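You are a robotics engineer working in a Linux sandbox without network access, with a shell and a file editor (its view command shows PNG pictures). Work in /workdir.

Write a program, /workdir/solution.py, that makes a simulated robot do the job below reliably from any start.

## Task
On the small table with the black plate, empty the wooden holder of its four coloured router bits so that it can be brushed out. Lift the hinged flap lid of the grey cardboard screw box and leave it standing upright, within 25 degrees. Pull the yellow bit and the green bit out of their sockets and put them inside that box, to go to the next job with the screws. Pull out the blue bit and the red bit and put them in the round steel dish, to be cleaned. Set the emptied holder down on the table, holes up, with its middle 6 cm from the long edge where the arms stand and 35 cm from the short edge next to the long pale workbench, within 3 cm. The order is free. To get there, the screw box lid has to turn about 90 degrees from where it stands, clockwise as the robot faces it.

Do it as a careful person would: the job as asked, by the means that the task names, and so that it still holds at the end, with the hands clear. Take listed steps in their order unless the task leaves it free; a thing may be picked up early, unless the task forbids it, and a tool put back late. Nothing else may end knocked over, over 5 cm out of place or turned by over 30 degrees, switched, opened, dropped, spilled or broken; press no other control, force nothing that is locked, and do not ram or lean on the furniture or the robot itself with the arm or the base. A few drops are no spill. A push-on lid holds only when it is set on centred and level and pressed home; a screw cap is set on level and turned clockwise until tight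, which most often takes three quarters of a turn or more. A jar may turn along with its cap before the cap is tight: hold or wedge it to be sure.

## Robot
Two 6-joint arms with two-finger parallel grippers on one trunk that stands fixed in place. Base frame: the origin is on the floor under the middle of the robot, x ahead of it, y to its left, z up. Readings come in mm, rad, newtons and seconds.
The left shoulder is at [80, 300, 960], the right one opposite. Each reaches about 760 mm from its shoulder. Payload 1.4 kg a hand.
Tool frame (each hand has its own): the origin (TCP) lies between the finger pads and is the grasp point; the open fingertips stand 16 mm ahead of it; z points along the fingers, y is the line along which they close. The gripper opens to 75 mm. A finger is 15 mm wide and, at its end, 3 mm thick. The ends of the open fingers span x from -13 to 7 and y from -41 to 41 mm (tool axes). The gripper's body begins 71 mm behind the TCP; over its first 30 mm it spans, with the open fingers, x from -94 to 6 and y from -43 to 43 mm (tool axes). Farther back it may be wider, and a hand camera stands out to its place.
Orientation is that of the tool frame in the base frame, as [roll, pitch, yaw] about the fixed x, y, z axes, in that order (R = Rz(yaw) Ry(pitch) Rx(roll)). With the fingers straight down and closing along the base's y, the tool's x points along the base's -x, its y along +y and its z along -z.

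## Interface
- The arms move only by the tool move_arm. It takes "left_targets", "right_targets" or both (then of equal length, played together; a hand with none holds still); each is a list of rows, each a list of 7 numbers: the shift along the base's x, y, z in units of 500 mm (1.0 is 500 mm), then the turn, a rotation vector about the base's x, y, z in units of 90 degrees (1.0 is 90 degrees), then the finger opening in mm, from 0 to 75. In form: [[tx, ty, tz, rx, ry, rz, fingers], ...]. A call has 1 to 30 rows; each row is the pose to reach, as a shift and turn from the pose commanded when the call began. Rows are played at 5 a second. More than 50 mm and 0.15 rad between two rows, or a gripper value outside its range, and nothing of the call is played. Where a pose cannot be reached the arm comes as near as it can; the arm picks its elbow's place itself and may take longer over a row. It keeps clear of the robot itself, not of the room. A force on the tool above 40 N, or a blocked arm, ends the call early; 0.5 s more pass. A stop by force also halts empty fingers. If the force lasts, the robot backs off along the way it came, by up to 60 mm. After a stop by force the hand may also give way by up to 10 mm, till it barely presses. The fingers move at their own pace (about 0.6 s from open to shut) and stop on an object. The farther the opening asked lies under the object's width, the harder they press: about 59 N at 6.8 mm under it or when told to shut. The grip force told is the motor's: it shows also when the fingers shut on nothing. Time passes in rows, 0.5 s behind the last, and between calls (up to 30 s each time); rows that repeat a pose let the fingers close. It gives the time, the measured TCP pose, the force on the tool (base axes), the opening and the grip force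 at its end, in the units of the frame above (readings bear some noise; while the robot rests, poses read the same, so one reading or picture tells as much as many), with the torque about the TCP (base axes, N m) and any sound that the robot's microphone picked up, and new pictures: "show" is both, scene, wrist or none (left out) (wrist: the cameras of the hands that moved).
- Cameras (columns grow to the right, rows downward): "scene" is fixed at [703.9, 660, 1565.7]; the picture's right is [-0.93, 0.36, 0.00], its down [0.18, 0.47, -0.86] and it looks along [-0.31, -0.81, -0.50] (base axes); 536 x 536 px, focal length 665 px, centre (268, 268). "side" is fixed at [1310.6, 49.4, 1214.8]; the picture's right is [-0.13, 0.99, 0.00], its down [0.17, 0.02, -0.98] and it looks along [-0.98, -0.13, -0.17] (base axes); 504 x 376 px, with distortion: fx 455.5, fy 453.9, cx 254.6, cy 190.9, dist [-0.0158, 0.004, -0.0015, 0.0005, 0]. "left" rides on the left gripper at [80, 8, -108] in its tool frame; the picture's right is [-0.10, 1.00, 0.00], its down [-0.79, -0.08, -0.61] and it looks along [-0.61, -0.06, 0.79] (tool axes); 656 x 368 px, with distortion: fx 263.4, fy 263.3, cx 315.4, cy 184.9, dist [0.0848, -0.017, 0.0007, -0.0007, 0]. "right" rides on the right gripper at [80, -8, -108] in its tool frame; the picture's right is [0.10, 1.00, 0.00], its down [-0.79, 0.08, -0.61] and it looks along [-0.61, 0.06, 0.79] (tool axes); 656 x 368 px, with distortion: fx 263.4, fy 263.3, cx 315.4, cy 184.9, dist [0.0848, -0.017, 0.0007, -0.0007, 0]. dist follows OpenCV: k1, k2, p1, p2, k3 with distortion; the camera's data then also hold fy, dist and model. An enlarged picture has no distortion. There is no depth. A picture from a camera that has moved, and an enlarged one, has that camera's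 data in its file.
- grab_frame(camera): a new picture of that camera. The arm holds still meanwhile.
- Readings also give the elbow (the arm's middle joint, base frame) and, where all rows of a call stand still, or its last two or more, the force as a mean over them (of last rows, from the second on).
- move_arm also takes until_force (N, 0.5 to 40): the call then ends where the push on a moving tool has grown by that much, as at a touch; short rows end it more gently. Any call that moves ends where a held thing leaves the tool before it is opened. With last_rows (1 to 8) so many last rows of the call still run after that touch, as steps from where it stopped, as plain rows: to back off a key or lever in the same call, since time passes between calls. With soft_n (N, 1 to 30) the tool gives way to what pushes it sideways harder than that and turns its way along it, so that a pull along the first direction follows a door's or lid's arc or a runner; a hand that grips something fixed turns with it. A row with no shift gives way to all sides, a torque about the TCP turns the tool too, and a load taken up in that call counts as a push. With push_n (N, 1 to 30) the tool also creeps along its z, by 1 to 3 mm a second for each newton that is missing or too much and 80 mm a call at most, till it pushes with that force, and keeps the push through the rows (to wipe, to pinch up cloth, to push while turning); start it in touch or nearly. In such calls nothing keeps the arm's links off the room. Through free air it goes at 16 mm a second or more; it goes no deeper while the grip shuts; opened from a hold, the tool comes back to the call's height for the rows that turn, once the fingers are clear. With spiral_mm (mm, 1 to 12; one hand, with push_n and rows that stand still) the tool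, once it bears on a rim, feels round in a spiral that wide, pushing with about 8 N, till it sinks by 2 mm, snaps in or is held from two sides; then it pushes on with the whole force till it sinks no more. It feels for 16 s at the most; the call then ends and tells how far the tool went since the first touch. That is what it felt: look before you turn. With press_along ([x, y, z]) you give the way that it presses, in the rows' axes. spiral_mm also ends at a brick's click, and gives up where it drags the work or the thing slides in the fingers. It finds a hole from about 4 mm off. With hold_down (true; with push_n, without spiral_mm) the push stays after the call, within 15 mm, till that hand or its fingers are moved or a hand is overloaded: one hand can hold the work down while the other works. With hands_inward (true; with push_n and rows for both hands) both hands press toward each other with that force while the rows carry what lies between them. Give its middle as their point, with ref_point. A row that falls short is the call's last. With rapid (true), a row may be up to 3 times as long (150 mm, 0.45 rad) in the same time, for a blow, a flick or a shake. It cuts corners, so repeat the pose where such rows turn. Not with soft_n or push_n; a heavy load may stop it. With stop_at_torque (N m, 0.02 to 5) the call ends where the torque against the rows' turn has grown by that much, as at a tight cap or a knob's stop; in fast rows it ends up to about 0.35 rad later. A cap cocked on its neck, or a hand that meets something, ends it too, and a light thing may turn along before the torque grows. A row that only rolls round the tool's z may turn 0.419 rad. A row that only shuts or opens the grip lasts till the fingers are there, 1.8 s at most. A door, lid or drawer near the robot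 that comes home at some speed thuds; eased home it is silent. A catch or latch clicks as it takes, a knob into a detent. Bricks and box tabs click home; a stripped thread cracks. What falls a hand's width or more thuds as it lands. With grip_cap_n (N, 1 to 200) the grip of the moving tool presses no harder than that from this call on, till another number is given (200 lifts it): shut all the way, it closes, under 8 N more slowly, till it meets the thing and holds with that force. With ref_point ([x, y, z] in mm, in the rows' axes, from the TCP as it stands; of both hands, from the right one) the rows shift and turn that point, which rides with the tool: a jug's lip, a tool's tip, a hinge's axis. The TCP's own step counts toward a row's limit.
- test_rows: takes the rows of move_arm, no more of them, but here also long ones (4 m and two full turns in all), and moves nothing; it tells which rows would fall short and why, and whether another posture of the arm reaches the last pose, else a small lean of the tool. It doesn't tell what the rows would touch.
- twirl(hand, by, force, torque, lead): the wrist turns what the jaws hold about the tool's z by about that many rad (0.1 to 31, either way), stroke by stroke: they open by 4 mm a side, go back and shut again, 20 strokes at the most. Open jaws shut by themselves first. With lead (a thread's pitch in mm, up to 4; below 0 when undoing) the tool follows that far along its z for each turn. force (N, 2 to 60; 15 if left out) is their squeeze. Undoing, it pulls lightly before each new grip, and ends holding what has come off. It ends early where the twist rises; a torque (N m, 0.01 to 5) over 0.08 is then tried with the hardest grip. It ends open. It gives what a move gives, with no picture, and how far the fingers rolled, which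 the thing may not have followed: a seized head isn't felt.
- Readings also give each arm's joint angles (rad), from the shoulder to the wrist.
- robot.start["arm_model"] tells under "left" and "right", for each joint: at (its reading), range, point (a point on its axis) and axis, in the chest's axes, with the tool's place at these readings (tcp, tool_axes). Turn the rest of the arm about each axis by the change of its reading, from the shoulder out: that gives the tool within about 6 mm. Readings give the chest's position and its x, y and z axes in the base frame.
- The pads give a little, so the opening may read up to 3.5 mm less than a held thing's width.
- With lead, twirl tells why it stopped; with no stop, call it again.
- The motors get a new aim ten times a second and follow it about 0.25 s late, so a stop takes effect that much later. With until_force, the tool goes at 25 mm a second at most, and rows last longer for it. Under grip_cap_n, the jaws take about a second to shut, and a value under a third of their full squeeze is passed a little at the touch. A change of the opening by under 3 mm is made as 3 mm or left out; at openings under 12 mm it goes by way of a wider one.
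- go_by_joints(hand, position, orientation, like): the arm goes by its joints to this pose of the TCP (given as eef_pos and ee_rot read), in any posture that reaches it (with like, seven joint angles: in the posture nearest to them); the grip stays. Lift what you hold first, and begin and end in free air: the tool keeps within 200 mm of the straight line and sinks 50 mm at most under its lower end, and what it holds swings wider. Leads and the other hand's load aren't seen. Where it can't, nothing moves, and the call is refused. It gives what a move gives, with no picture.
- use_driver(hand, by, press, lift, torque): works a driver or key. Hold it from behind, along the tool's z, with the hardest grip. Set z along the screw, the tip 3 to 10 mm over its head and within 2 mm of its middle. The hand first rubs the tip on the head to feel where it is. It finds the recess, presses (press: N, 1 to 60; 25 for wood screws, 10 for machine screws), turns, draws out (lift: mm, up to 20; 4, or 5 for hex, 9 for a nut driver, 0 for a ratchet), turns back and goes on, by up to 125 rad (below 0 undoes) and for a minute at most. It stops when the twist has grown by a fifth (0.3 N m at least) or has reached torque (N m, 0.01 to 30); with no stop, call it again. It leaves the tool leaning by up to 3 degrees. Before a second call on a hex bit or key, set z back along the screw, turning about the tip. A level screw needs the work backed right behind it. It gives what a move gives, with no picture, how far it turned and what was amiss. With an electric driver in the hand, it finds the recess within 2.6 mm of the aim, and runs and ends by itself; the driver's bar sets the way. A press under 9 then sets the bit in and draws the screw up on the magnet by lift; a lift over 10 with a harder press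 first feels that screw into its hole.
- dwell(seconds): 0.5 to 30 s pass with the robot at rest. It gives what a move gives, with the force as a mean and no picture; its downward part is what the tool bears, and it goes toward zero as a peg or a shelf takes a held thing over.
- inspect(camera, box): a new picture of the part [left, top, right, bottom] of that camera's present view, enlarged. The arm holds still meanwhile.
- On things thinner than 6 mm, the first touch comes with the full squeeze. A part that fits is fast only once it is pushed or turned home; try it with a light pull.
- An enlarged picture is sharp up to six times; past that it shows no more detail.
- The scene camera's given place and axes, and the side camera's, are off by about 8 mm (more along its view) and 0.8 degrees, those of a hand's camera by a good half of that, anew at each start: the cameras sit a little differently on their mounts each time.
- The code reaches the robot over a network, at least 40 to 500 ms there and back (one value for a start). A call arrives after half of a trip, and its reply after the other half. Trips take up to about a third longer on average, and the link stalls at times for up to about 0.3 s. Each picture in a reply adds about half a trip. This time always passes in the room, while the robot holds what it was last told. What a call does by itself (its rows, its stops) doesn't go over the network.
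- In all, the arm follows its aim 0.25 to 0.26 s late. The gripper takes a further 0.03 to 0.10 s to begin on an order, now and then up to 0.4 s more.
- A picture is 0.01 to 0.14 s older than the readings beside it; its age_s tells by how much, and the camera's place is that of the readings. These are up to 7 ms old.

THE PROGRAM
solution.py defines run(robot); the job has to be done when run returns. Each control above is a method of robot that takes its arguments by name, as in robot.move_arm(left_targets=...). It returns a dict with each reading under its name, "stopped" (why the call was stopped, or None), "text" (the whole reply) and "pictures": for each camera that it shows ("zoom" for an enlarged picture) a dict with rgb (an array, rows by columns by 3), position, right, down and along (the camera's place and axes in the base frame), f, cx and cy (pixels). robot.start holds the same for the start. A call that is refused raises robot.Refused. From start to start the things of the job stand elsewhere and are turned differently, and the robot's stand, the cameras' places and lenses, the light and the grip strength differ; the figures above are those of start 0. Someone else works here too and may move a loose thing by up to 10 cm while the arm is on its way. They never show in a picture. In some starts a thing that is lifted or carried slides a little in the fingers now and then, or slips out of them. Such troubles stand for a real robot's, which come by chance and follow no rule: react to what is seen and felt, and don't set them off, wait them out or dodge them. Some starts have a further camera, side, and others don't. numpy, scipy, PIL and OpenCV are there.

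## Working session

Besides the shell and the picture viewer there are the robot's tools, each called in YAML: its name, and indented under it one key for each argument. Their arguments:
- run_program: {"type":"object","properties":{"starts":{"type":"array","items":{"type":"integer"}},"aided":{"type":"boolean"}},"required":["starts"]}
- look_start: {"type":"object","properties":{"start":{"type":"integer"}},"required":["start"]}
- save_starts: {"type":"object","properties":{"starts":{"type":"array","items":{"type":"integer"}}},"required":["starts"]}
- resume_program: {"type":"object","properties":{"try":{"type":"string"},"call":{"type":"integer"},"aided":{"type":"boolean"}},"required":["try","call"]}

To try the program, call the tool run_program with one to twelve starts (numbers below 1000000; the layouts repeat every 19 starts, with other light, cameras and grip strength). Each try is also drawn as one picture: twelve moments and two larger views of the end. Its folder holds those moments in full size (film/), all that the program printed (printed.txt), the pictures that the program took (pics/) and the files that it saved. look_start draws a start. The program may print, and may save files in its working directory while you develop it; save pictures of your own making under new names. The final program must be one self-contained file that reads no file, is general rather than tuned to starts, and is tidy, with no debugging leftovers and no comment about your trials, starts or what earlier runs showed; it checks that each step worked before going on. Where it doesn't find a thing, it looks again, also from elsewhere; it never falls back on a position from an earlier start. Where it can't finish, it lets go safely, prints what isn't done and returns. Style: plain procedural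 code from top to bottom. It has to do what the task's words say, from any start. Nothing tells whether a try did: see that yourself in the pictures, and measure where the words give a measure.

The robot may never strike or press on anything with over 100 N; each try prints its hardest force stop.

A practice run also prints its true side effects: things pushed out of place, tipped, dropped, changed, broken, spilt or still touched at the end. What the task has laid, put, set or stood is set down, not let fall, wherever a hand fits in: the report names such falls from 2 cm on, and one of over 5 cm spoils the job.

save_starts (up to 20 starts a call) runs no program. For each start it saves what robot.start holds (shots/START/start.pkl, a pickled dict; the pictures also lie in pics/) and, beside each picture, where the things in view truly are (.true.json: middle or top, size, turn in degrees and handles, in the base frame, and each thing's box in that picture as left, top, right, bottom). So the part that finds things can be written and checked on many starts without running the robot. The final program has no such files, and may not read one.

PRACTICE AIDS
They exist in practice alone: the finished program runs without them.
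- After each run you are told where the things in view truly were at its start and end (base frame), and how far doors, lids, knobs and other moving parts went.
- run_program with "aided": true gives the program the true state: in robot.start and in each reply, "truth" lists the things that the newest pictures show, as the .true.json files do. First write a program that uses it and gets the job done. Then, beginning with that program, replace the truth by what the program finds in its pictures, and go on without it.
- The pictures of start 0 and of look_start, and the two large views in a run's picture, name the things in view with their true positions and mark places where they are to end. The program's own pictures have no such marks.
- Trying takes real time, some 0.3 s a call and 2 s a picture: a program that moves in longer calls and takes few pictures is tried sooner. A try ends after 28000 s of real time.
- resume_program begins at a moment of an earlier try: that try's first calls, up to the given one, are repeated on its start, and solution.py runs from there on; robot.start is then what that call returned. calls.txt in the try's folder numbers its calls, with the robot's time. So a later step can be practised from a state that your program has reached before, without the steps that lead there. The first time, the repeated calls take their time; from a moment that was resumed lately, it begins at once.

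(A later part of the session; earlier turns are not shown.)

```bash
cd /workdir && ls && wc -l src/*.py && cat build.sh && cat src/a_geom.py src/b_shapes.py
```

```text
build.sh
dev.py
devlib.py
ev.py
exp1.py
exp2.py
exp3.py
fake.py
fing.py
kin.py
kin0.py
lg.sh
meas.py
meas2.py
meas3.py
mont.py
o1.txt
o2.txt
ov.py
pics
rect.py
reg.pkl
runs
shots
solution.py
src
srcA
src_v2
src_v3
src_v4
start0
sub.py
summ.py
t1.py
t10.py
t11.py
t12.py
t13.py
t14.py
t15.py
t16.py
t17.py
t18.py
t19.py
t2.py
t20.py
t21.py
t22.py
t23.py
t24.py
t25.py
t26.py
t27.py
t28.py
t29.py
t3.py
t30.py
t4.py
t5.py
t6.py
t7.py
t8.py
t9.py
t_kin.py
tv.py
  142 src/a_geom.py
  271 src/b_shapes.py
  343 src/c_vision.py
  179 src/d_motion.py
  259 src/e_plan.py
  291 src/f_look.py
  310 src/g_job.py
 1795 total
#!/bin/bash
cd /workdir
if [ "$1" = final ]; then cat src/*.py > solution.py
elif [ "$1" = fake ]; then (cat src/*.py dev.py fake.py; echo "N_DROPS, N_MOVES = $2, $3") > solution.py
else cat src/*.py dev.py > solution.py; fi
python -m py_compile solution.py && rm -rf __pycache__
"""Empties the router bit holder into the screw box and the steel dish, then sets it aside.

Places are in mm in the table's frame: the origin is the corner of its top nearest to the arms
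and to the pale workbench, x points away from the arms, y to the left and z up. Every picture
is matched to the known shapes of the table and the things on it, which tells where they are
and where the camera, and with it the hand, truly is.
"""
import itertools

import cv2
import numpy as np
from scipy.optimize import least_squares
from scipy.spatial import ConvexHull
from scipy.spatial.distance import cdist
from scipy.spatial.transform import Rotation

RANDOM = np.random.default_rng(0)
UP = np.array([0.0, 0.0, 1.0])
SIDE = {"right": -1, "left": 1}
JOINT_LOW = np.array([-2.583, -1.536, 0.58, -1.536, 0.035, -2.059])
JOINT_HIGH = np.array([3.019, 2.059, 3.054, 1.536, 3.107, 2.059])

TABLE = np.array([450.0, 700.0])
HOLDER_GOAL = np.array([60.0, 350.0])
LID_LENGTH, BOX_HEIGHT, SCREW_LEVEL = 98.0, 64.0, 15.0
UPRIGHT = np.pi / 2
DISH_FLOOR, DISH_HEIGHT = 4.0, 41.0
SOCKET_FLOOR, HOLDER_HEIGHT = 6.0, 30.0
BIT_MIDDLE = np.array([0.0, 0.0, 35.0])
# A bit's head as (height over its foot, radius), the height to grip it at, its place along the
# holder and its goal.
BITS = {
    "red": {"head": [(40, 8), (65, 8)], "grip": 50, "socket": 48, "goal": "dish"},
    "blue": {"head": [(40, 6), (58, 10.5)], "grip": 54, "socket": 16, "goal": "dish"},
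    "green": {"head": [(40, 6.4), (72, 6.4)], "grip": 55, "socket": -48, "goal": "box"},
    "yellow": {"head": [(40, 13.7), (52, 11.5), (57, 5)], "grip": 44, "socket": -16, "goal": "box"},
}


class Trouble(Exception):
    """A step could not be done."""


# ---------------------------------------------------------------- frames and kinematics

def frame(place=(0, 0, 0), turn=(0, 0, 0)):
    """The 4 x 4 frames with these origins and rotation vectors."""
    place, turn = np.broadcast_arrays(np.asarray(place, float), np.asarray(turn, float))
    result = np.zeros(place.shape[:-1] + (4, 4))
    matrices = Rotation.from_rotvec(turn.reshape(-1, 3).copy()).as_matrix()
    result[..., :3, :3] = matrices.reshape(place.shape + (3,))
    result[..., :3, 3] = place
    result[..., 3, 3] = 1
    return result


def apply(pose, points):
    return np.asarray(points, float) @ np.swapaxes(pose[..., :3, :3], -1, -2) + (
        pose[..., None, :3, 3] if np.ndim(points) > 1 else pose[..., :3, 3])


def shifted(pose, shift):
    return frame(shift) @ pose


def placed(pose, point, target):
    """The pose, shifted so that its own point lies at the target."""
    return shifted(pose, target - apply(pose, point))


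def turn_between(start, end):
    change = end[..., :3, :3] @ np.swapaxes(start[..., :3, :3], -1, -2)
    return Rotation.from_matrix(change.reshape(-1, 3, 3)).as_rotvec().reshape(change.shape[:-1])


def blend(start, end, shares):
    """Poses on the straight way from start to end."""
    shares = np.asarray(shares, float)[:, None]
    poses = frame(turn=shares * turn_between(start, end)) @ start
    poses[:, :3, 3] = start[:3, 3] + shares * (end[:3, 3] - start[:3, 3])
    return poses


def unit(vectors):
    return vectors / np.maximum(np.linalg.norm(vectors, axis=-1, keepdims=True), 1e-9)


def level(angle):
    return np.stack([np.cos(angle), np.sin(angle), np.zeros_like(angle)], -1)


def grid(*axes):
    return np.array(list(itertools.product(*axes)), float)


def forward(hand, joints):
    """The tool's pose in the base frame, and points that stand for the wrist and the forearm."""
    side, joints = SIDE[hand], np.asarray(joints, float)
    out, across = level(-side * joints[..., 0]), level(np.pi / 2 - side * joints[..., 0])
    upper, fore, wrist = np.moveaxis(np.cumsum(joints[..., 1:4], -1), -1, 0)[..., None]

    def link(angle):
        return np.sin(angle) * out + np.cos(angle) * UP

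    elbow = np.array([60, 300 * side, 960]) + 20 * out + 264 * link(upper)
    knuckle = elbow + 245 * link(fore) + 60 * link(fore - np.pi / 2)
    swing, roll = side * (joints[..., 4:5] - np.pi / 2), -side * joints[..., 5:6]
    z = np.cos(swing) * link(wrist) + np.sin(swing) * across
    x = np.cos(roll) * link(wrist + np.pi / 2) + np.sin(roll) * np.cross(z, link(wrist + np.pi / 2))
    pose = frame(knuckle + 74 * link(wrist) + 44 * x + 166.3 * z)
    pose[..., :3, :3] = np.stack([x, np.cross(z, x), z], -1)
    limb = [74 * link(wrist) - length * link(wrist + np.pi / 2) for length in (55, 28, 0)]
    limb += [37 * link(wrist)] + [-length * link(fore) for length in range(0, 200, 35)]
    return pose, knuckle[..., None, :] + np.stack(limb, -2)


def inverse(hand, pose):
    """The joint angles for a pose in the base frame; out of reach, the elbow comes out straight."""
    side, x, z = SIDE[hand], pose[..., :3, 0], pose[..., :3, 2]
    wrist = pose[..., :3, 3] - 44 * x - 166.3 * z - np.array([60, 300 * side, 960])
    bearing = np.arctan2(wrist[..., 1], wrist[..., 0])
    out = level(bearing)
    pitch = np.arctan2((z * out).sum(-1), -z[..., 2])
    swing = np.arcsin(np.clip((z * level(bearing + np.pi / 2)).sum(-1), -1, 1))
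    unrolled = -np.cos(pitch)[..., None] * out - np.sin(pitch)[..., None] * UP
    roll = np.arctan2((x * np.cross(z, unrolled)).sum(-1), (x * unrolled).sum(-1))
    ahead = np.hypot(wrist[..., 0], wrist[..., 1]) - 74 * np.sin(pitch) - 20
    above = wrist[..., 2] + 74 * np.cos(pitch)
    span, upper, fore = np.hypot(ahead, above), 264, np.hypot(245, 60)
    bend = np.arccos(np.clip((span ** 2 - upper ** 2 - fore ** 2) / (2 * upper * fore), -1, 1))
    lift = np.arctan2(ahead, above) - np.arctan2(fore * np.sin(bend), upper + fore * np.cos(bend))
    elbow = bend + np.arctan2(60, 245)
    return np.stack([-side * bearing, lift, elbow, np.pi - pitch - lift - elbow,
                     np.pi / 2 + side * swing, -side * roll], -1)


def attitude(bearing, pitch, swing=0.0, roll=0.0):
    """The tool pointing down, pitched out towards a bearing, swung to the left and rolled."""
    axis = np.eye(3)
    turns = [np.multiply.outer(angle, axis[index]) for angle, index in
             ((bearing, 2), (np.pi - np.asarray(pitch), 1), (-np.asarray(swing), 0), (roll, 2))]
    return frame(turn=turns[0]) @ frame(turn=turns[1]) @ frame(turn=turns[2]) @ frame(turn=turns[3])


# ---------------------------------------------------------------- shapes

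def solid(corners):
    """A convex solid: its corners and the planes that bound it."""
    hull = ConvexHull(np.asarray(corners, float))
    return hull.points[hull.vertices], np.unique(hull.equations.round(4), axis=0)


def block(xs, ys, zs):
    return solid(grid(xs, ys, zs))


def moved(pose, solids):
    return [(apply(pose, corners), planes @ np.linalg.inv(pose)) for corners, planes in solids]


def ring(radius, height, middle=(0, 0), count=12):
    """The corners of a closed ring; the last is the first again."""
    return radius * level(np.linspace(0, 2 * np.pi, count + 1)) + np.array([*middle, height])


def lathe(profile):
    return solid(np.concatenate([ring(radius, height)[1:] for height, radius in profile]))


def rectangle(xs, ys, z):
    return [(xs[i], ys[j], z) for i, j in ((0, 0), (1, 0), (1, 1), (0, 1), (0, 0))]


def strokes(lines, spacing):
    """Points along polylines, each with the line's direction, as rows of six numbers."""
    rows = []
    for line in lines:
        line = np.asarray(line, float)
        for start, end in zip(line, line[1:]):
            count = max(1, round(np.linalg.norm(end - start) / spacing))
            points = start + (np.arange(count)[:, None] + 0.5) / count * (end - start)
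            rows.append(np.hstack([points, np.tile(unit(end - start), (count, 1))]))
    return np.concatenate(rows)


def circle(radius, height, middle=(0, 0), count=12):
    angles = np.linspace(0, 2 * np.pi, count, endpoint=False)
    return np.hstack([radius * level(angles) + [*middle, height], level(angles + np.pi / 2)])


def shape(edges, solids, patches, profiles=()):
    """What is known of a rigid part: edges, solids, coloured spots and turned profiles."""
    return {"edges": np.concatenate(edges), "solids": solids, "profiles": profiles,
            "patches": {colour: np.asarray(spots, float) for colour, spots in patches.items()}}


def table_shape():
    tracks = [[(450, y - 13.5, 0), (85, y - 13.5, 0), (85, y + 13.5, 0), (450, y + 13.5, 0)]
              for y in (129.6, 569)]
    edges = [strokes([rectangle((-3, TABLE[0]), (-2, TABLE[1] + 1), 0)], 14), strokes(tracks, 24),
             strokes([rectangle((112.6, 367.6), (190.3, 509), 0)], 8)]
    black = grid((140, 190, 290, 340), np.linspace(205, 495, 7), [0])
    pale = np.concatenate([grid((25, 95, 385, 425), np.linspace(170, 530, 6), [0]),
                           grid(np.linspace(40, 400, 6), (30, 172, 528, 670), [0])])
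    return shape(edges, [], {"black": black, "pale": pale})


def box_shape():
    """The box has its open front towards +x and its hinge along the top of its -x end."""
    flank = [(-57.5, 0), (57.5, 0), (57.5, 33), (41, BOX_HEIGHT), (-57.5, BOX_HEIGHT), (-57.5, 0)]
    lines = [[(x, y, z) for x, z in flank] for y in (-40.5, 40.5)]
    lines += [[(x, -40.5, z), (x, 40.5, z)] for x, z in flank[:3] + flank[4:5]]
    lines += [[(-56, y, z), (39, y, z)] for y in (-40.6, 40.6) for z in (13.3, 18)]
    solids = [solid([(x, y * side, z) for x, z in flank for y in (39, 40.5)]) for side in (-1, 1)]
    solids += [block((-57.5, -56), (-40, 40), (0, BOX_HEIGHT)), block((56, 57.5), (-40, 40), (0, 33)),
               block((-57, 57), (-40, 40), (0, SCREW_LEVEL))]
    grey = np.concatenate([grid((-45, -10, 25), (-40.7, 40.7), (7, 56)),
                           grid([-57.7], (-20, 20), (10, 54))])
    screws = grid((-35, -5, 20, 45), (-24, 0, 24), [SCREW_LEVEL + 1])
    return shape([strokes(lines, 6)], solids, {"grey": grey, "black": screws})


def lid_shape():
    """The lid runs from its hinge along +x, printed side up."""
    rim = [(0, -40), (94.5, -40), (98, -20), (98, -12), (93.5, -7), (92, 0), (93.5, 7), (98, 12),
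           (98, 40), (0, 40)]
    badge = [(3.5, -20), (9.5, -28), (21, -28), (27, -20), (21, -12.3), (9.5, -12.3), (3.5, -20)]
    lines = [[(x, y, 1) for x, y in rim], [(x, y, 1.3) for x, y in badge]]
    lines += [rectangle((42, 72), (-21, 21), z) for z in (-0.3, 1.3)]
    lines += [[(x, -10, 1.3), (x, 15, 1.3)] for x in (18, 21.5)]
    ink = [(7, -20, 1.3), (15, -26, 1.3), (15, -14, 1.3), (24, -20, 1.3), (20, -4, 1.3), (20, 8, 1.3)]
    grey = grid((34, 57, 86), (-31, 31), (-0.3, 1.3))
    return shape([strokes(lines, 5)], [block((0, LID_LENGTH), (-40, 40), (0, 1))],
                 {"ink": ink, "grey": grey})


def holder_shape():
    """The holder lies along its y."""
    lines = [rectangle((-22, 22), (-70, 70), z) for z in (0, HOLDER_HEIGHT)]
    lines += [[(x, y, 0), (x, y, HOLDER_HEIGHT)] for x in (-22, 22) for y in (-70, 70)]
    holes = [circle(7.5, HOLDER_HEIGHT + 0.2, (0, bit["socket"]), 8) for bit in BITS.values()]
    along = np.linspace(-64, 64, 5)
    wood = np.concatenate([grid((-15, 15), along, [HOLDER_HEIGHT + 0.3]),
                           grid((-22.3, 22.3), along, [15]), grid((-11, 11), (-70.3, 70.3), [15])])
    return shape([strokes(lines, 6)] + holes, [block((-22, 22), (-70, 70), (0, HOLDER_HEIGHT))],
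                 {"wood": wood})


def dish_shape():
    foot, brim = ring(51, 0), ring(73.5, 40.5)
    walls = [solid([corner * scale for corner in (foot[i], foot[i + 1], brim[i], brim[i + 1])
                    for scale in (np.ones(3), np.array([0.98, 0.98, 1]))]) for i in range(12)]
    edges = [circle(71.7, DISH_HEIGHT, count=72), circle(50, DISH_FLOOR, count=18)]
    return shape(edges, walls, {}, [[(10, 57.5), (38, 71.3)]])


def bit_shape(colour):
    """A bit stands along its z."""
    head = BITS[colour]["head"]
    shank = [(0, 6), (head[0][0], 6)]
    heights = np.linspace(head[0][0] + 4, head[-1][0] - 4, 3)
    spots = np.concatenate([ring(np.interp(z, *zip(*head)) + 0.3, z, count=6)[1:] for z in heights])
    edges = [circle(radius + 0.2, height) for height, radius in (shank[0], head[0], head[-1])]
    return shape(edges, [lathe(shank), lathe(head)], {colour: spots}, [shank, head])


def resting_poses(colour):
    """The ways in which a bit can lie on a flat floor, as (height of its middle, tilt)."""
    profile = [(0, 6), *BITS[colour]["head"]]
    faces = ConvexHull([(z, side * radius) for z, radius in profile for side in (-1, 1)]).equations
    return [(-along * BIT_MIDDLE[2] - offset, np.arccos(-along)) for along, out, offset in faces if out > 0.1]


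SHAPES = {"table": table_shape(), "box": box_shape(), "lid": lid_shape(), "holder": holder_shape(),
          "dish": dish_shape(), **{colour: bit_shape(colour) for colour in BITS}}
# The drill on the table's far corner, and what lies on the pale workbench.
CLUTTER = [block((310, 480), (450, 730), (0, 95)), block((-50, 700), (-600, -230), (0, 90))]
# A finger's plate as (z, x of its slanting edge, thickness) in the tool's frame.
FINGER = np.array([(16, -4.5, 2), (-13, -29.5, 7), (-27, -45, 13), (-42, -65, 20), (-54, -94, 25.5),
                   (-70, -94, 25.5)])


def finger_edges(gap):
    """The outlines that the hand's camera sees of the fingers."""
    outer = [(6.5, 1.8, 15.3), (6.5, 3.5, 8), (6.5, 7.2, -13), (6.5, 11.1, -22), (6.5, 18.5, -40)]
    inner = [(6.5, 0, 15.3), (-5, 0, 15.3), (-14, 0, 6), (-26.9, 0, -13), (-35.9, 0, -27)]
    return strokes([[(x, side * (gap / 2 + y), z) for x, y, z in line]
                    for line in (outer, inner) for side in (-1, 1)], 2)


def hand_solids(gap):
    solids = [block((-94, 8), (-46, 46), (-92, -61))]
    for side, (near, far) in itertools.product((-1, 1), zip(FINGER, FINGER[1:])):
        solids.append(solid([(x, side * (gap / 2 + y), z) for z, slant, thick in (near, far)
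                             for x in (slant, 6.5) for y in (0, thick)]))
    return solids


def hand_balls(gap):
    """Balls (x, y, z, radius) that fill the hand and its camera, too close for a wall to pass."""
    balls, z = [], 15.0
    while z > -70:
        slant, thick = (np.interp(-z, -FINGER[:, 0], FINGER[:, column]) for column in (1, 2))
        radius = min(thick / 2, 4.5)
        xs = np.linspace(slant + radius, 6.5 - radius, int((6.5 - slant) / (8 + radius)) + 2)
        balls += [(x, side * (gap / 2 + y), z, radius)
                  for x in xs for y in {radius, thick - radius} for side in (-1, 1)]
        z -= 1.5 * radius + 1
    balls += [(x, y, -78, 13) for x in np.linspace(-83, -5, 6) for y in np.linspace(-32, 32, 5)]
    balls += [(-44, 0, -110, 34), (-44, 0, -140, 34), (-84, 0, -100, 20), (86, 0, -120, 24)]
    balls += [(x, 0, -123, 14) for x in range(-5, 75, 13)]
    return np.array(balls, float)


def load_balls(name, grip):
    """Balls that fill a bit or the holder, which has this pose in the tool's frame."""
    if name == "holder":
        balls = grid((-17, -6, 6, 17), np.linspace(-65, 65, 14), (5, HOLDER_HEIGHT - 5), [5])
    else:
        heights, radii = np.array(BITS[name]["head"]).T
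        rims = [(z, 6) for z in range(3, 40, 6)]
        rims += [(z, np.interp(z, heights, radii)) for z in np.linspace(heights[0] + 2, heights[-1] - 3, 6)]
        points = np.concatenate([ring(radius - 3, z, count=6)[1:] for z, radius in rims])
        balls = np.pad(points, [(0, 0), (0, 1)], constant_values=3)
    return np.hstack([apply(grip, balls[:, :3]), balls[:, 3:]])


def parts(world, name, place=None):
    """The rigid parts of a thing as (shape's name, pose); a place is x, y, heading and more."""
    if name == "table":
        return [("table", np.eye(4))]
    place = world["places"][name] if place is None else place
    pose = frame([place[0], place[1], 0], place[2] * UP)
    if name == "box":
        return [("box", pose), ("lid", pose @ frame([-57.5, 0, BOX_HEIGHT], [0, -place[3], 0]))]
    if name == "holder":
        return [("holder", pose)] + [(colour, pose @ frame([0, BITS[colour]["socket"], SOCKET_FLOOR]))
                                     for colour in world["socketed"]]
    if name in BITS:
        return [(name, pose @ frame(place[3] * UP, [0, place[4], 0]) @ frame(-BIT_MIDDLE))]
    return [(name, pose)]


def obstacles(world, without=()):
    """The solids of all things whose places are known, but for the parts named."""
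    return [body for name in world["places"] for part, pose in parts(world, name)
            if part not in without for body in moved(pose, SHAPES[part]["solids"])]


def pose_of(world, name):
    """The pose of a thing or of a part of one."""
    return dict(piece for thing in ["table", *world["places"]] for piece in parts(world, thing))[name]


def without(world, names):
    return {**world, "places": {name: place for name, place in world["places"].items() if name not in names}}


def over(world, name, points):
    """Which points lie over the dish's floor, the box's floor or the holder."""
    x, y, _ = np.abs(apply(np.linalg.inv(pose_of(world, name)), points)).T
    if name == "dish":
        return np.hypot(x, y) < 64
    return (x < 56) & (y < 39) if name == "box" else (x < 22) & (y < 70)


def ground(world, points):
    """The height at which something would lie at these points."""
    heights = np.zeros(len(points))
    for name, place in world["places"].items():
        if name == "box":
            heights[over(world, name, points)] = SCREW_LEVEL if place[3] > 0.6 else BOX_HEIGHT + 1
        elif name not in BITS:
            heights[over(world, name, points)] = DISH_FLOOR if name == "dish" else HOLDER_HEIGHT
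    return heights


def lowest(poses, balls):
    """For each pose, how far over the table the balls stay."""
    return (poses[..., 2, :3] @ balls[:, :3].T + poses[..., 2, 3:] - balls[:, 3]).min(-1)


def distances(points, radii, solids, enough):
    """The distance from each ball to the nearest solid, up to what is enough."""
    axes = np.moveaxis(points, -1, 0).astype(np.float32, order="C")
    radii = np.broadcast_to(radii.astype(np.float32), axes.shape[1:])
    gaps, reaches = np.full(radii.shape, enough, np.float32), radii + np.float32(enough)
    for corners, planes in solids:
        low, high = np.float32([corners.min(0), corners.max(0)])
        near = axes[2] - reaches < high[2]
        for axis in (0, 1):
            near &= (axes[axis] + reaches > low[axis]) & (axes[axis] - reaches < high[axis])
        if near.any():
            close = points[near]
            beyond = (planes[:, :3] @ close.T + planes[:, 3:]).max(0)
            outside = np.linalg.norm(close - close.clip(low, high), axis=1)
            beyond = np.where(beyond > 0, np.maximum(beyond, outside), beyond)
            gaps[near] = np.minimum(gaps[near], beyond - radii[near])
    return gaps


def hidden(points, eye, solids):
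    """Which points a solid hides from the eye."""
    rays = unit(eye - points)
    starts, lengths = points + rays, np.linalg.norm(eye - points, axis=1)
    result = np.zeros(len(points), bool)
    for _, planes in solids:
        height, slope = planes[:, :3] @ starts.T + planes[:, 3:], planes[:, :3] @ rays.T
        crossing = -height / np.where(np.abs(slope) < 1e-9, 1e-9, slope)
        enter = np.where(slope < 0, crossing, 0).max(0).clip(0)
        leave = np.minimum(np.where(slope < 0, np.inf, crossing).min(0), lengths - 25)
        result |= leave > enter + 0.3
    return result
```

```bash
cd /workdir && cat src/c_vision.py
```

```text
# ---------------------------------------------------------------- matching shapes to pictures

DIRECTIONS = 12
COLOURS = ("black", "pale", "grey", "wood", "ink", *BITS)


def camera_pose(picture):
    pose = frame(picture["position"])
    axes = np.column_stack([picture[key] for key in ("right", "down", "along")])
    pose[:3, :3] = Rotation.from_matrix(axes).as_matrix()
    return pose


def make_view(picture, pose):
    """A picture freed of distortion, as brightness and two colour differences on a log scale."""
    rgb, seen = picture["rgb"], np.ones(picture["rgb"].shape[:2], np.uint8)
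    middle = np.array([picture["cx"], picture["cy"]]) - 0.5
    if picture.get("dist") is not None:
        lens = np.array([[picture["f"], 0, middle[0]], [0, picture["f"], middle[1]], [0, 0, 1]])
        true_lens = lens.copy()
        true_lens[1, 1] = picture.get("fy", picture["f"])
        maps = cv2.initUndistortRectifyMap(true_lens, np.asarray(picture["dist"], float), None, lens,
                                           seen.shape[::-1], cv2.CV_32FC1)
        rgb = cv2.remap(rgb, *maps, cv2.INTER_CUBIC, borderMode=cv2.BORDER_REPLICATE)
        seen = cv2.remap(seen, *maps, cv2.INTER_NEAREST)
    red, green, blue = np.moveaxis(np.log(rgb.astype(np.float32) + 12), -1, 0)
    image = np.dstack([(red + green + blue) / 3, red - green, green - blue])
    seen = cv2.erode(seen, np.ones((7, 7), np.uint8), borderValue=0) > 0
    return {"image": image, "seen": seen, "pose": pose, "f": picture["f"], "middle": middle,
            "maps": {}, "white": np.array([np.percentile(image[..., 0], 80), 0.09, 0.06])}


def project(view, points, pose=None):
    local = apply(np.linalg.inv(view["pose"] if pose is None else pose), points)
    return view["middle"] + view["f"] * local[..., :2] / np.maximum(local[..., 2:], 1e-3)


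def mask_out(view, solids):
    """Leaves out the part of the picture that these solids cover."""
    covered = np.zeros(view["seen"].shape, np.uint8)
    for corners, _ in solids:
        cv2.fillConvexPoly(covered, cv2.convexHull(project(view, corners).clip(-9999, 9999).astype(np.int32)), 1)
    view["seen"] &= cv2.dilate(covered, np.ones((7, 7), np.uint8)) == 0
    view["maps"] = {}


def in_picture(view, points):
    height, width = view["seen"].shape
    column, row = np.clip(project(view, points), 0, [width - 1, height - 1]).round().astype(int).T
    return view["seen"][row, column]


def visible(view, points, solids):
    result = in_picture(view, points)
    result[result] = ~hidden(points[result], view["pose"][:3, 3], solids)
    return result


def sample(image, pixels):
    pixels = pixels.astype(np.float32)
    return cv2.remap(image, pixels[..., 0], pixels[..., 1], cv2.INTER_LINEAR,
                     borderMode=cv2.BORDER_REPLICATE)


def balance(view, world):
    """Takes the bare table top as the measure of the picture's brightness and colour cast."""
    spots = grid(np.linspace(20, 430, 16), np.linspace(20, 680, 25), [0])
    offsets = np.abs(spots[:, :2] - [240, 350])
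    spots = spots[((offsets[:, 0] > 140) | (offsets[:, 1] > 170)) & (np.abs(offsets[:, 1] - 220) > 25)]
    spots = spots[visible(view, spots, obstacles(world))]
    if len(spots) > 5:
        view["white"] = np.median(sample(view["image"], project(view, spots)[None])[0], axis=0)
        view["maps"] = {}


def ramp(value, start, end):
    return np.clip((value - start) / (end - start), 0, 1)


def colour_maps(image, white):
    """How well each pixel goes with each colour, from 0 to 1."""
    light, warm, lime = np.moveaxis(image - white.astype(np.float32), -1, 0)
    plain = ramp(np.hypot(warm, lime), 0.35, 0.2)
    return {"black": ramp(light, -0.5, -1.0),
            "pale": ramp(light, -0.7, -0.3) * plain,
            "grey": ramp(light, -1.5, -1.0) * plain * ramp(warm, 0.1, 0.03),
            "wood": ramp(lime, 0.07, 0.16) * ramp(lime, 0.7, 0.5) * ramp(warm, -0.03, 0.04) * ramp(warm, 0.45, 0.3),
            "red": ramp(warm, 0.25, 0.5) * ramp(lime - 0.5 * warm, 0.05, -0.08),
            "ink": ramp(-warm - lime, 0.2, 0.42) * ramp(lime, -0.04, -0.15),
            "blue": ramp(-warm - lime, 0.36, 0.56) * ramp(lime, -0.12, -0.24),
            "green": ramp(warm, -0.1, -0.3) * ramp(lime, 0.05, 0.2),
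            "yellow": ramp(lime, 0.45, 0.75) * ramp(warm - 0.5 * lime, 0.1, 0.0)}


def evidence_maps(view, shrink):
    """Maps of edges by direction and of colours, for the picture shrunk by this factor."""
    if shrink not in view["maps"]:
        image = cv2.resize(view["image"], None, fx=1 / shrink, fy=1 / shrink, interpolation=cv2.INTER_AREA)
        seen = cv2.resize(view["seen"].astype(np.float32), image.shape[1::-1], interpolation=cv2.INTER_AREA)
        smooth = cv2.GaussianBlur(image, (0, 0), 0.7) * np.float32([1, 1.5, 1.5])
        across, down = (cv2.Sobel(smooth, cv2.CV_32F, *order) / 8 for order in ((1, 0), (0, 1)))
        strength = (across ** 2 + down ** 2).sum(-1) + 0.035 ** 2
        cosine, sine = (across ** 2 - down ** 2).sum(-1) / strength, 2 * (across * down).sum(-1) / strength
        doubled = np.arange(DIRECTIONS, dtype=np.float32) * np.float32(2 * np.pi / DIRECTIONS)
        edges = [np.cos(angle) * cosine + np.sin(angle) * sine for angle in doubled]
        colours = colour_maps(image, view["white"])
        maps = [np.maximum(edge, 0) ** 2 - 0.25 * edge ** 2 * (edge < 0) for edge in edges]
        maps += [colours[name] for name in COLOURS]
        view["maps"][shrink] = np.stack([np.pad(cv2.GaussianBlur(each * seen, (0, 0), 0.8), 1) for each in maps])
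    return view["maps"][shrink]


def edges_of(part, pose, eye):
    """A part's edges in its own frame, with the outline that its round faces show to the eye."""
    edges, eye = [SHAPES[part]["edges"]], apply(np.linalg.inv(pose), eye)
    for profile in SHAPES[part]["profiles"]:
        for (low, inner), (high, outer) in zip(profile, profile[1:]):
            reach = (inner + (eye[2] - low) * (outer - inner) / (high - low)) / np.hypot(*eye[:2])
            if abs(reach) < 0.95:
                bearings = np.arctan2(eye[1], eye[0]) + np.array([-1, 1]) * np.arccos(reach)
                edges.append(strokes([[inner * way + low * UP, outer * way + high * UP]
                                      for way in level(bearings)], 3))
    return np.concatenate(edges)


def normals_of(view, edges):
    along = unit(project(view, edges[:, :3] + 0.1 * edges[:, 3:]) - project(view, edges[:, :3]))
    return np.column_stack([-along[:, 1], along[:, 0]])


def edge_channels(view, edges):
    across, down = normals_of(view, edges).T
    return np.round(np.arctan2(down, across) * DIRECTIONS / np.pi).astype(np.int32) % DIRECTIONS


def carried(pose, edges):
    return np.hstack([apply(pose, edges[:, :3]), edges[:, 3:] @ pose[:3, :3].T])


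def uncrowded(view, points):
    """Weights that let edge points count only once where they lie in line with the eye."""
    pixels = project(view, points)
    spacing = 5 * view["f"] / np.linalg.norm(points - view["pose"][:3, 3], axis=1)
    return 1 / np.maximum(1 - (cdist(pixels, pixels) / spacing) ** 2, 0).sum(0)


def template(view, pieces, solids):
    """The visible edge points and coloured spots of some parts: places, map numbers, weights."""
    eye = view["pose"][:3, 3]
    edges = np.concatenate([carried(pose, edges_of(part, pose, eye)) for part, pose in pieces])
    points, channels, weights = [edges[:, :3]], [edge_channels(view, edges)], [np.ones(len(edges))]
    for part, pose in pieces:
        for colour, spots in SHAPES[part]["patches"].items():
            points.append(apply(pose, spots))
            channels.append(np.full(len(spots), DIRECTIONS + COLOURS.index(colour)))
            weights.append(np.full(len(spots), 4.0 if colour in BITS else 2.0))
    points, channels, weights = map(np.concatenate, (points, channels, weights))
    keep = visible(view, points, solids)
    on_edges = keep & (channels < DIRECTIONS)
    weights[on_edges] = uncrowded(view, points[on_edges])
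    return points[keep], channels[keep].astype(np.int32), weights[keep].astype(np.float32)


def scores(view, pattern, cameras, shrink):
    """How well a template goes with the picture, for each of many camera poses."""
    points, channels, weights = pattern
    maps = evidence_maps(view, shrink)
    height, width = maps.shape[1:]
    lens = np.diag([view["f"] / shrink, view["f"] / shrink, 1.0])
    lens[:2, 2] = (view["middle"] + 0.5) / shrink + 1
    lenses = (lens @ np.linalg.inv(cameras)[:, :3]).astype(np.float32)
    points = np.vstack([points.T, np.ones(len(points))]).astype(np.float32)
    result = []
    for batch in np.array_split(lenses, len(lenses) // 400 + 1):
        depth = np.maximum(batch[:, 2] @ points, 1)
        column = np.clip(batch[:, 0] @ points / depth, 0, width - 1).astype(np.int32)
        row = np.clip(batch[:, 1] @ points / depth, 0, height - 1).astype(np.int32)
        result.append(maps.take((channels * height + row) * width + column) @ weights)
    return np.concatenate(result) / (weights.sum() + 20)


def nearest_edges(view, pixels, normals, reach):
    """For each pixel, how far along its normal the likeliest edge lies, and how strong it is."""
    steps = np.arange(-reach - 1.5, reach + 1.6, 0.5)
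    line = pixels[:, None] + steps[:, None] * normals[:, None]
    aside = normals[:, None, ::-1] * [1, -1]
    profile = sum(sample(view["image"], line + k * aside) for k in (-1, 0, 1)) / 3 * [1, 1.3, 1.3]
    slope = np.linalg.norm(profile[:, 4:] + profile[:, 3:-1] - profile[:, 1:-3] - profile[:, :-4], axis=-1) / 3
    before, here, after = slope[:, :-2], slope[:, 1:-1], slope[:, 2:]
    offsets = steps[3:-3] + 0.25 * (before - after) / np.minimum(before - 2 * here + after, -1e-6)
    strength = here ** 2 / (here ** 2 + 0.04 ** 2) * ((here >= before) & (here > after))
    merit = strength * here ** 0.3 * np.exp(-(steps[3:-3] / reach) ** 2)
    best = np.arange(len(pixels)), merit.argmax(1)
    return np.where(strength[best] > 0, offsets[best], 0), strength[best]


def adjust(view, state, spread, model, reaches):
    """Changes some numbers, each known to within its spread, till edges lie on the picture's.

    model(state) picks the edge points to be used and gives a function from the numbers to the
    points' pixels, and the edges' normals there. Returns the numbers, and for each point how
    well it found an edge.
    """
    prior, state, spread = np.array(state, float), np.array(state, float), np.array(spread, float)
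    for reach in reaches:
        pixels_at, normals = model(state)
        if len(normals) < 5:
            return state, np.zeros(len(normals))
        pixels = pixels_at(state)
        offsets, strength = nearest_edges(view, pixels, normals, reach)
        slopes = np.column_stack([((pixels_at(state + 0.01 * step) - pixels) * normals).sum(1) / 0.01
                                  for step in np.diag(spread)])
        change, tolerance = np.zeros(len(state)), 0.6 + reach / 6
        for _ in range(5):
            weights = strength / (1 + ((offsets - slopes @ change) / tolerance) ** 2) ** 2 / (2 * tolerance) ** 2
            change = np.linalg.solve((slopes.T * weights) @ slopes + np.eye(len(state)),
                                     (slopes.T * weights) @ offsets + (prior - state) / spread)
        state += change * spread
    return state, strength * np.exp(-((offsets - slopes @ change) / 1.5) ** 2)


def refine(view, world, camera_spread, spreads, reaches=(5, 4, 3, 2, 2)):
    """Fits the camera's pose and the places of the things named in spreads to the picture.

    Returns those places and, for the table, the lid and each thing of which enough is in view,
    how well it matches (from 0 to 1) and on how many edge points.
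    """
    names, start = ["table"] + list(world["places"]), view["pose"]
    ends = np.cumsum([6] + [len(world["places"][name]) for name in spreads])
    used = {}

    def unpack(state):
        places = {name: state[begin:end] for name, begin, end in zip(spreads, ends, ends[1:])}
        return start @ frame(state[:3], state[3:6]), {**world, "places": {**world["places"], **places}}

    def model(state):
        view["pose"], now = unpack(state)
        pieces = [piece for name in names for piece in parts(now, name)]
        local = [edges_of(part, pose, view["pose"][:3, 3]) for part, pose in pieces]
        edges = np.concatenate([carried(pose, each) for (_, pose), each in zip(pieces, local)])
        keep = visible(view, edges[:, :3], obstacles(now))
        used["parts"] = np.repeat([part for part, _ in pieces], [len(each) for each in local])[keep]
        used["points"] = edges[keep, :3]

        def pixels_at(trial):
            camera, then = unpack(trial)
            poses = [pose for name in names for _, pose in parts(then, name)]
            points = np.concatenate([apply(pose, each[:, :3]) for pose, each in zip(poses, local)])
            return project(view, points[keep], camera)

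        return pixels_at, normals_of(view, edges[keep])

    state = np.concatenate([np.zeros(6)] + [world["places"][name] for name in spreads])
    state, found = adjust(view, state, np.concatenate([np.repeat(camera_spread, 3), *spreads.values()]),
                          model, reaches)
    view["pose"], now = unpack(state)
    matches, groups = {}, {name: parts(now, name) for name in names}
    if "box" in groups:
        groups["lid"] = groups["box"][1:]
    for name, pieces in groups.items():
        own = np.isin(used["parts"], [part for part, _ in pieces])
        weights = uncrowded(view, used["points"][own])
        if weights.sum() >= 20:
            pattern = template(view, pieces, obstacles(now))
            shrink = 1 if view["f"] < 1.2 * np.linalg.norm(pattern[0].mean(0) - view["pose"][:3, 3]) else 2
            agreement = scores(view, pattern, view["pose"][None], shrink)[0]
            matches[name] = (np.average(found[own], weights=weights) + agreement) / 2, weights.sum()
    return {name: now["places"][name] for name in spreads}, matches


def aim(view, world, shift, turn, shrinks):
    """Searches around the camera's pose for the one from which the known things look as pictured."""
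    start = view["pose"]
    pieces = [piece for name in ["table", *world["places"]] for piece in parts(world, name)]
    pattern = template(view, pieces, obstacles(world))
    spread = np.repeat([shift, turn], 3)
    trials = RANDOM.normal(size=(5000, 6))
    for shrink in shrinks:
        merit = scores(view, pattern, start @ frame(*np.split(trials * spread, 2, 1)), shrink)
        best = trials[np.argsort(0.002 * (trials ** 2).sum(1) - merit)[:40]]
        trials = RANDOM.multivariate_normal(np.zeros(6), 0.6 * np.cov(best.T) + 1e-4 * np.eye(6), 1200)
        trials = np.vstack([best, trials + best[RANDOM.integers(0, 15, 1200)]])
    view["pose"] = start @ frame(*np.split(best[:5].mean(0) * spread, 2))


def search_table(view):
    """The table's frame in the frame that the view's pose is given in, to within a few cm."""
    best_merit, best, centre = -1, None, np.array([*TABLE / 2, 0])
    shifts = grid(np.arange(-200, 201, 10), np.arange(-300, 301, 10), [0])
    for height, heading in grid(np.arange(800, 961, 40), np.arange(-0.3, 0.31, 0.05)):
        table = placed(frame(turn=heading * UP), centre, np.array([600, 0, height]))
        merit = scores(view, template(view, [("table", table)], []), shifted(view["pose"], -shifts), 4)
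        if merit.max() > best_merit:
            best_merit, best = merit.max(), shifted(table, shifts[merit.argmax()])
    return best


def search(view, world, name, places, radius, step):
    """Slides a thing about each of these places; gives the best distinct spots, best first."""
    found = []
    shifts = grid(*[np.arange(-radius, radius + 1, step)] * 2, [0])
    cameras = shifted(view["pose"], -shifts)
    for place in places:
        pieces = parts(world, name, place)
        solids = [body for part, pose in pieces for body in moved(pose, SHAPES[part]["solids"])]
        blur = step * view["f"] / np.linalg.norm(view["pose"][:3, 3] - [place[0], place[1], 0])
        merit = scores(view, template(view, pieces, solids), cameras, 1 if blur < 3 else 2 if blur < 6 else 4)
        found.append((merit.max(), place + np.pad(shifts[merit.argmax(), :2], (0, len(place) - 2))))
    distinct = []
    for merit, place in sorted(found, key=lambda each: -each[0]):
        if all(np.hypot(*(place - other)[:2]) > 25 or np.cos(place - other)[2:].min() < 0.95 for other in distinct):
            distinct.append(place)
    return distinct[:4]


def find_mount(picture, arm):
    """Where a hand's camera sits in the tool's frame, from how it sees the fingers."""
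    given = np.linalg.inv(forward(arm["hand"], arm["joints"])[0]) @ camera_pose(picture)
    view, edges = make_view(picture, given), finger_edges(arm["gap"])
    shifts = grid(np.arange(-10, 10.1), np.arange(-10, 10.1), np.arange(-24, 24.1, 1.5))
    pattern = edges[:, :3], edge_channels(view, edges), np.ones(len(edges), np.float32)
    merit = scores(view, pattern, given @ frame(shifts), 1) - 0.003 * ((shifts / [2.7, 2.7, 6.5]) ** 2).sum(1)

    def mount(shift):
        return given @ frame(shifts[merit.argmax()] + shift)

    def model(_):
        return lambda shift: project(view, edges[:, :3], mount(shift)), normals_of(view, edges)

    shift, found = adjust(view, np.zeros(3), [3, 3, 5], model, (3, 2, 2))
    return mount(shift), found.mean()


def find_grip(view, name, grip):
    """Where a held thing has slid or swung to between the pads; the view is in the tool's frame."""
    changes = grid(np.arange(-3, 28), np.arange(-8, 9, 2), np.arange(-0.6, 0.61, 0.05))
    ways = np.array([-grip[:3, 2], np.cross(grip[:3, 2], [0, 1, 0])])
    slides = frame(turn=np.outer(changes[:, 2], [0, 1, 0])) @ frame(changes[:, :2] @ ways)
    pattern = template(view, [(name, grip)], moved(grip, SHAPES[name]["solids"]))
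    merit = sum(scores(view, pattern, np.linalg.inv(slides) @ view["pose"], shrink) for shrink in (2, 4)) / 2
    return slides[np.argmax(merit - np.abs(changes) @ [0.004, 0.015, 0.4])] @ grip
```

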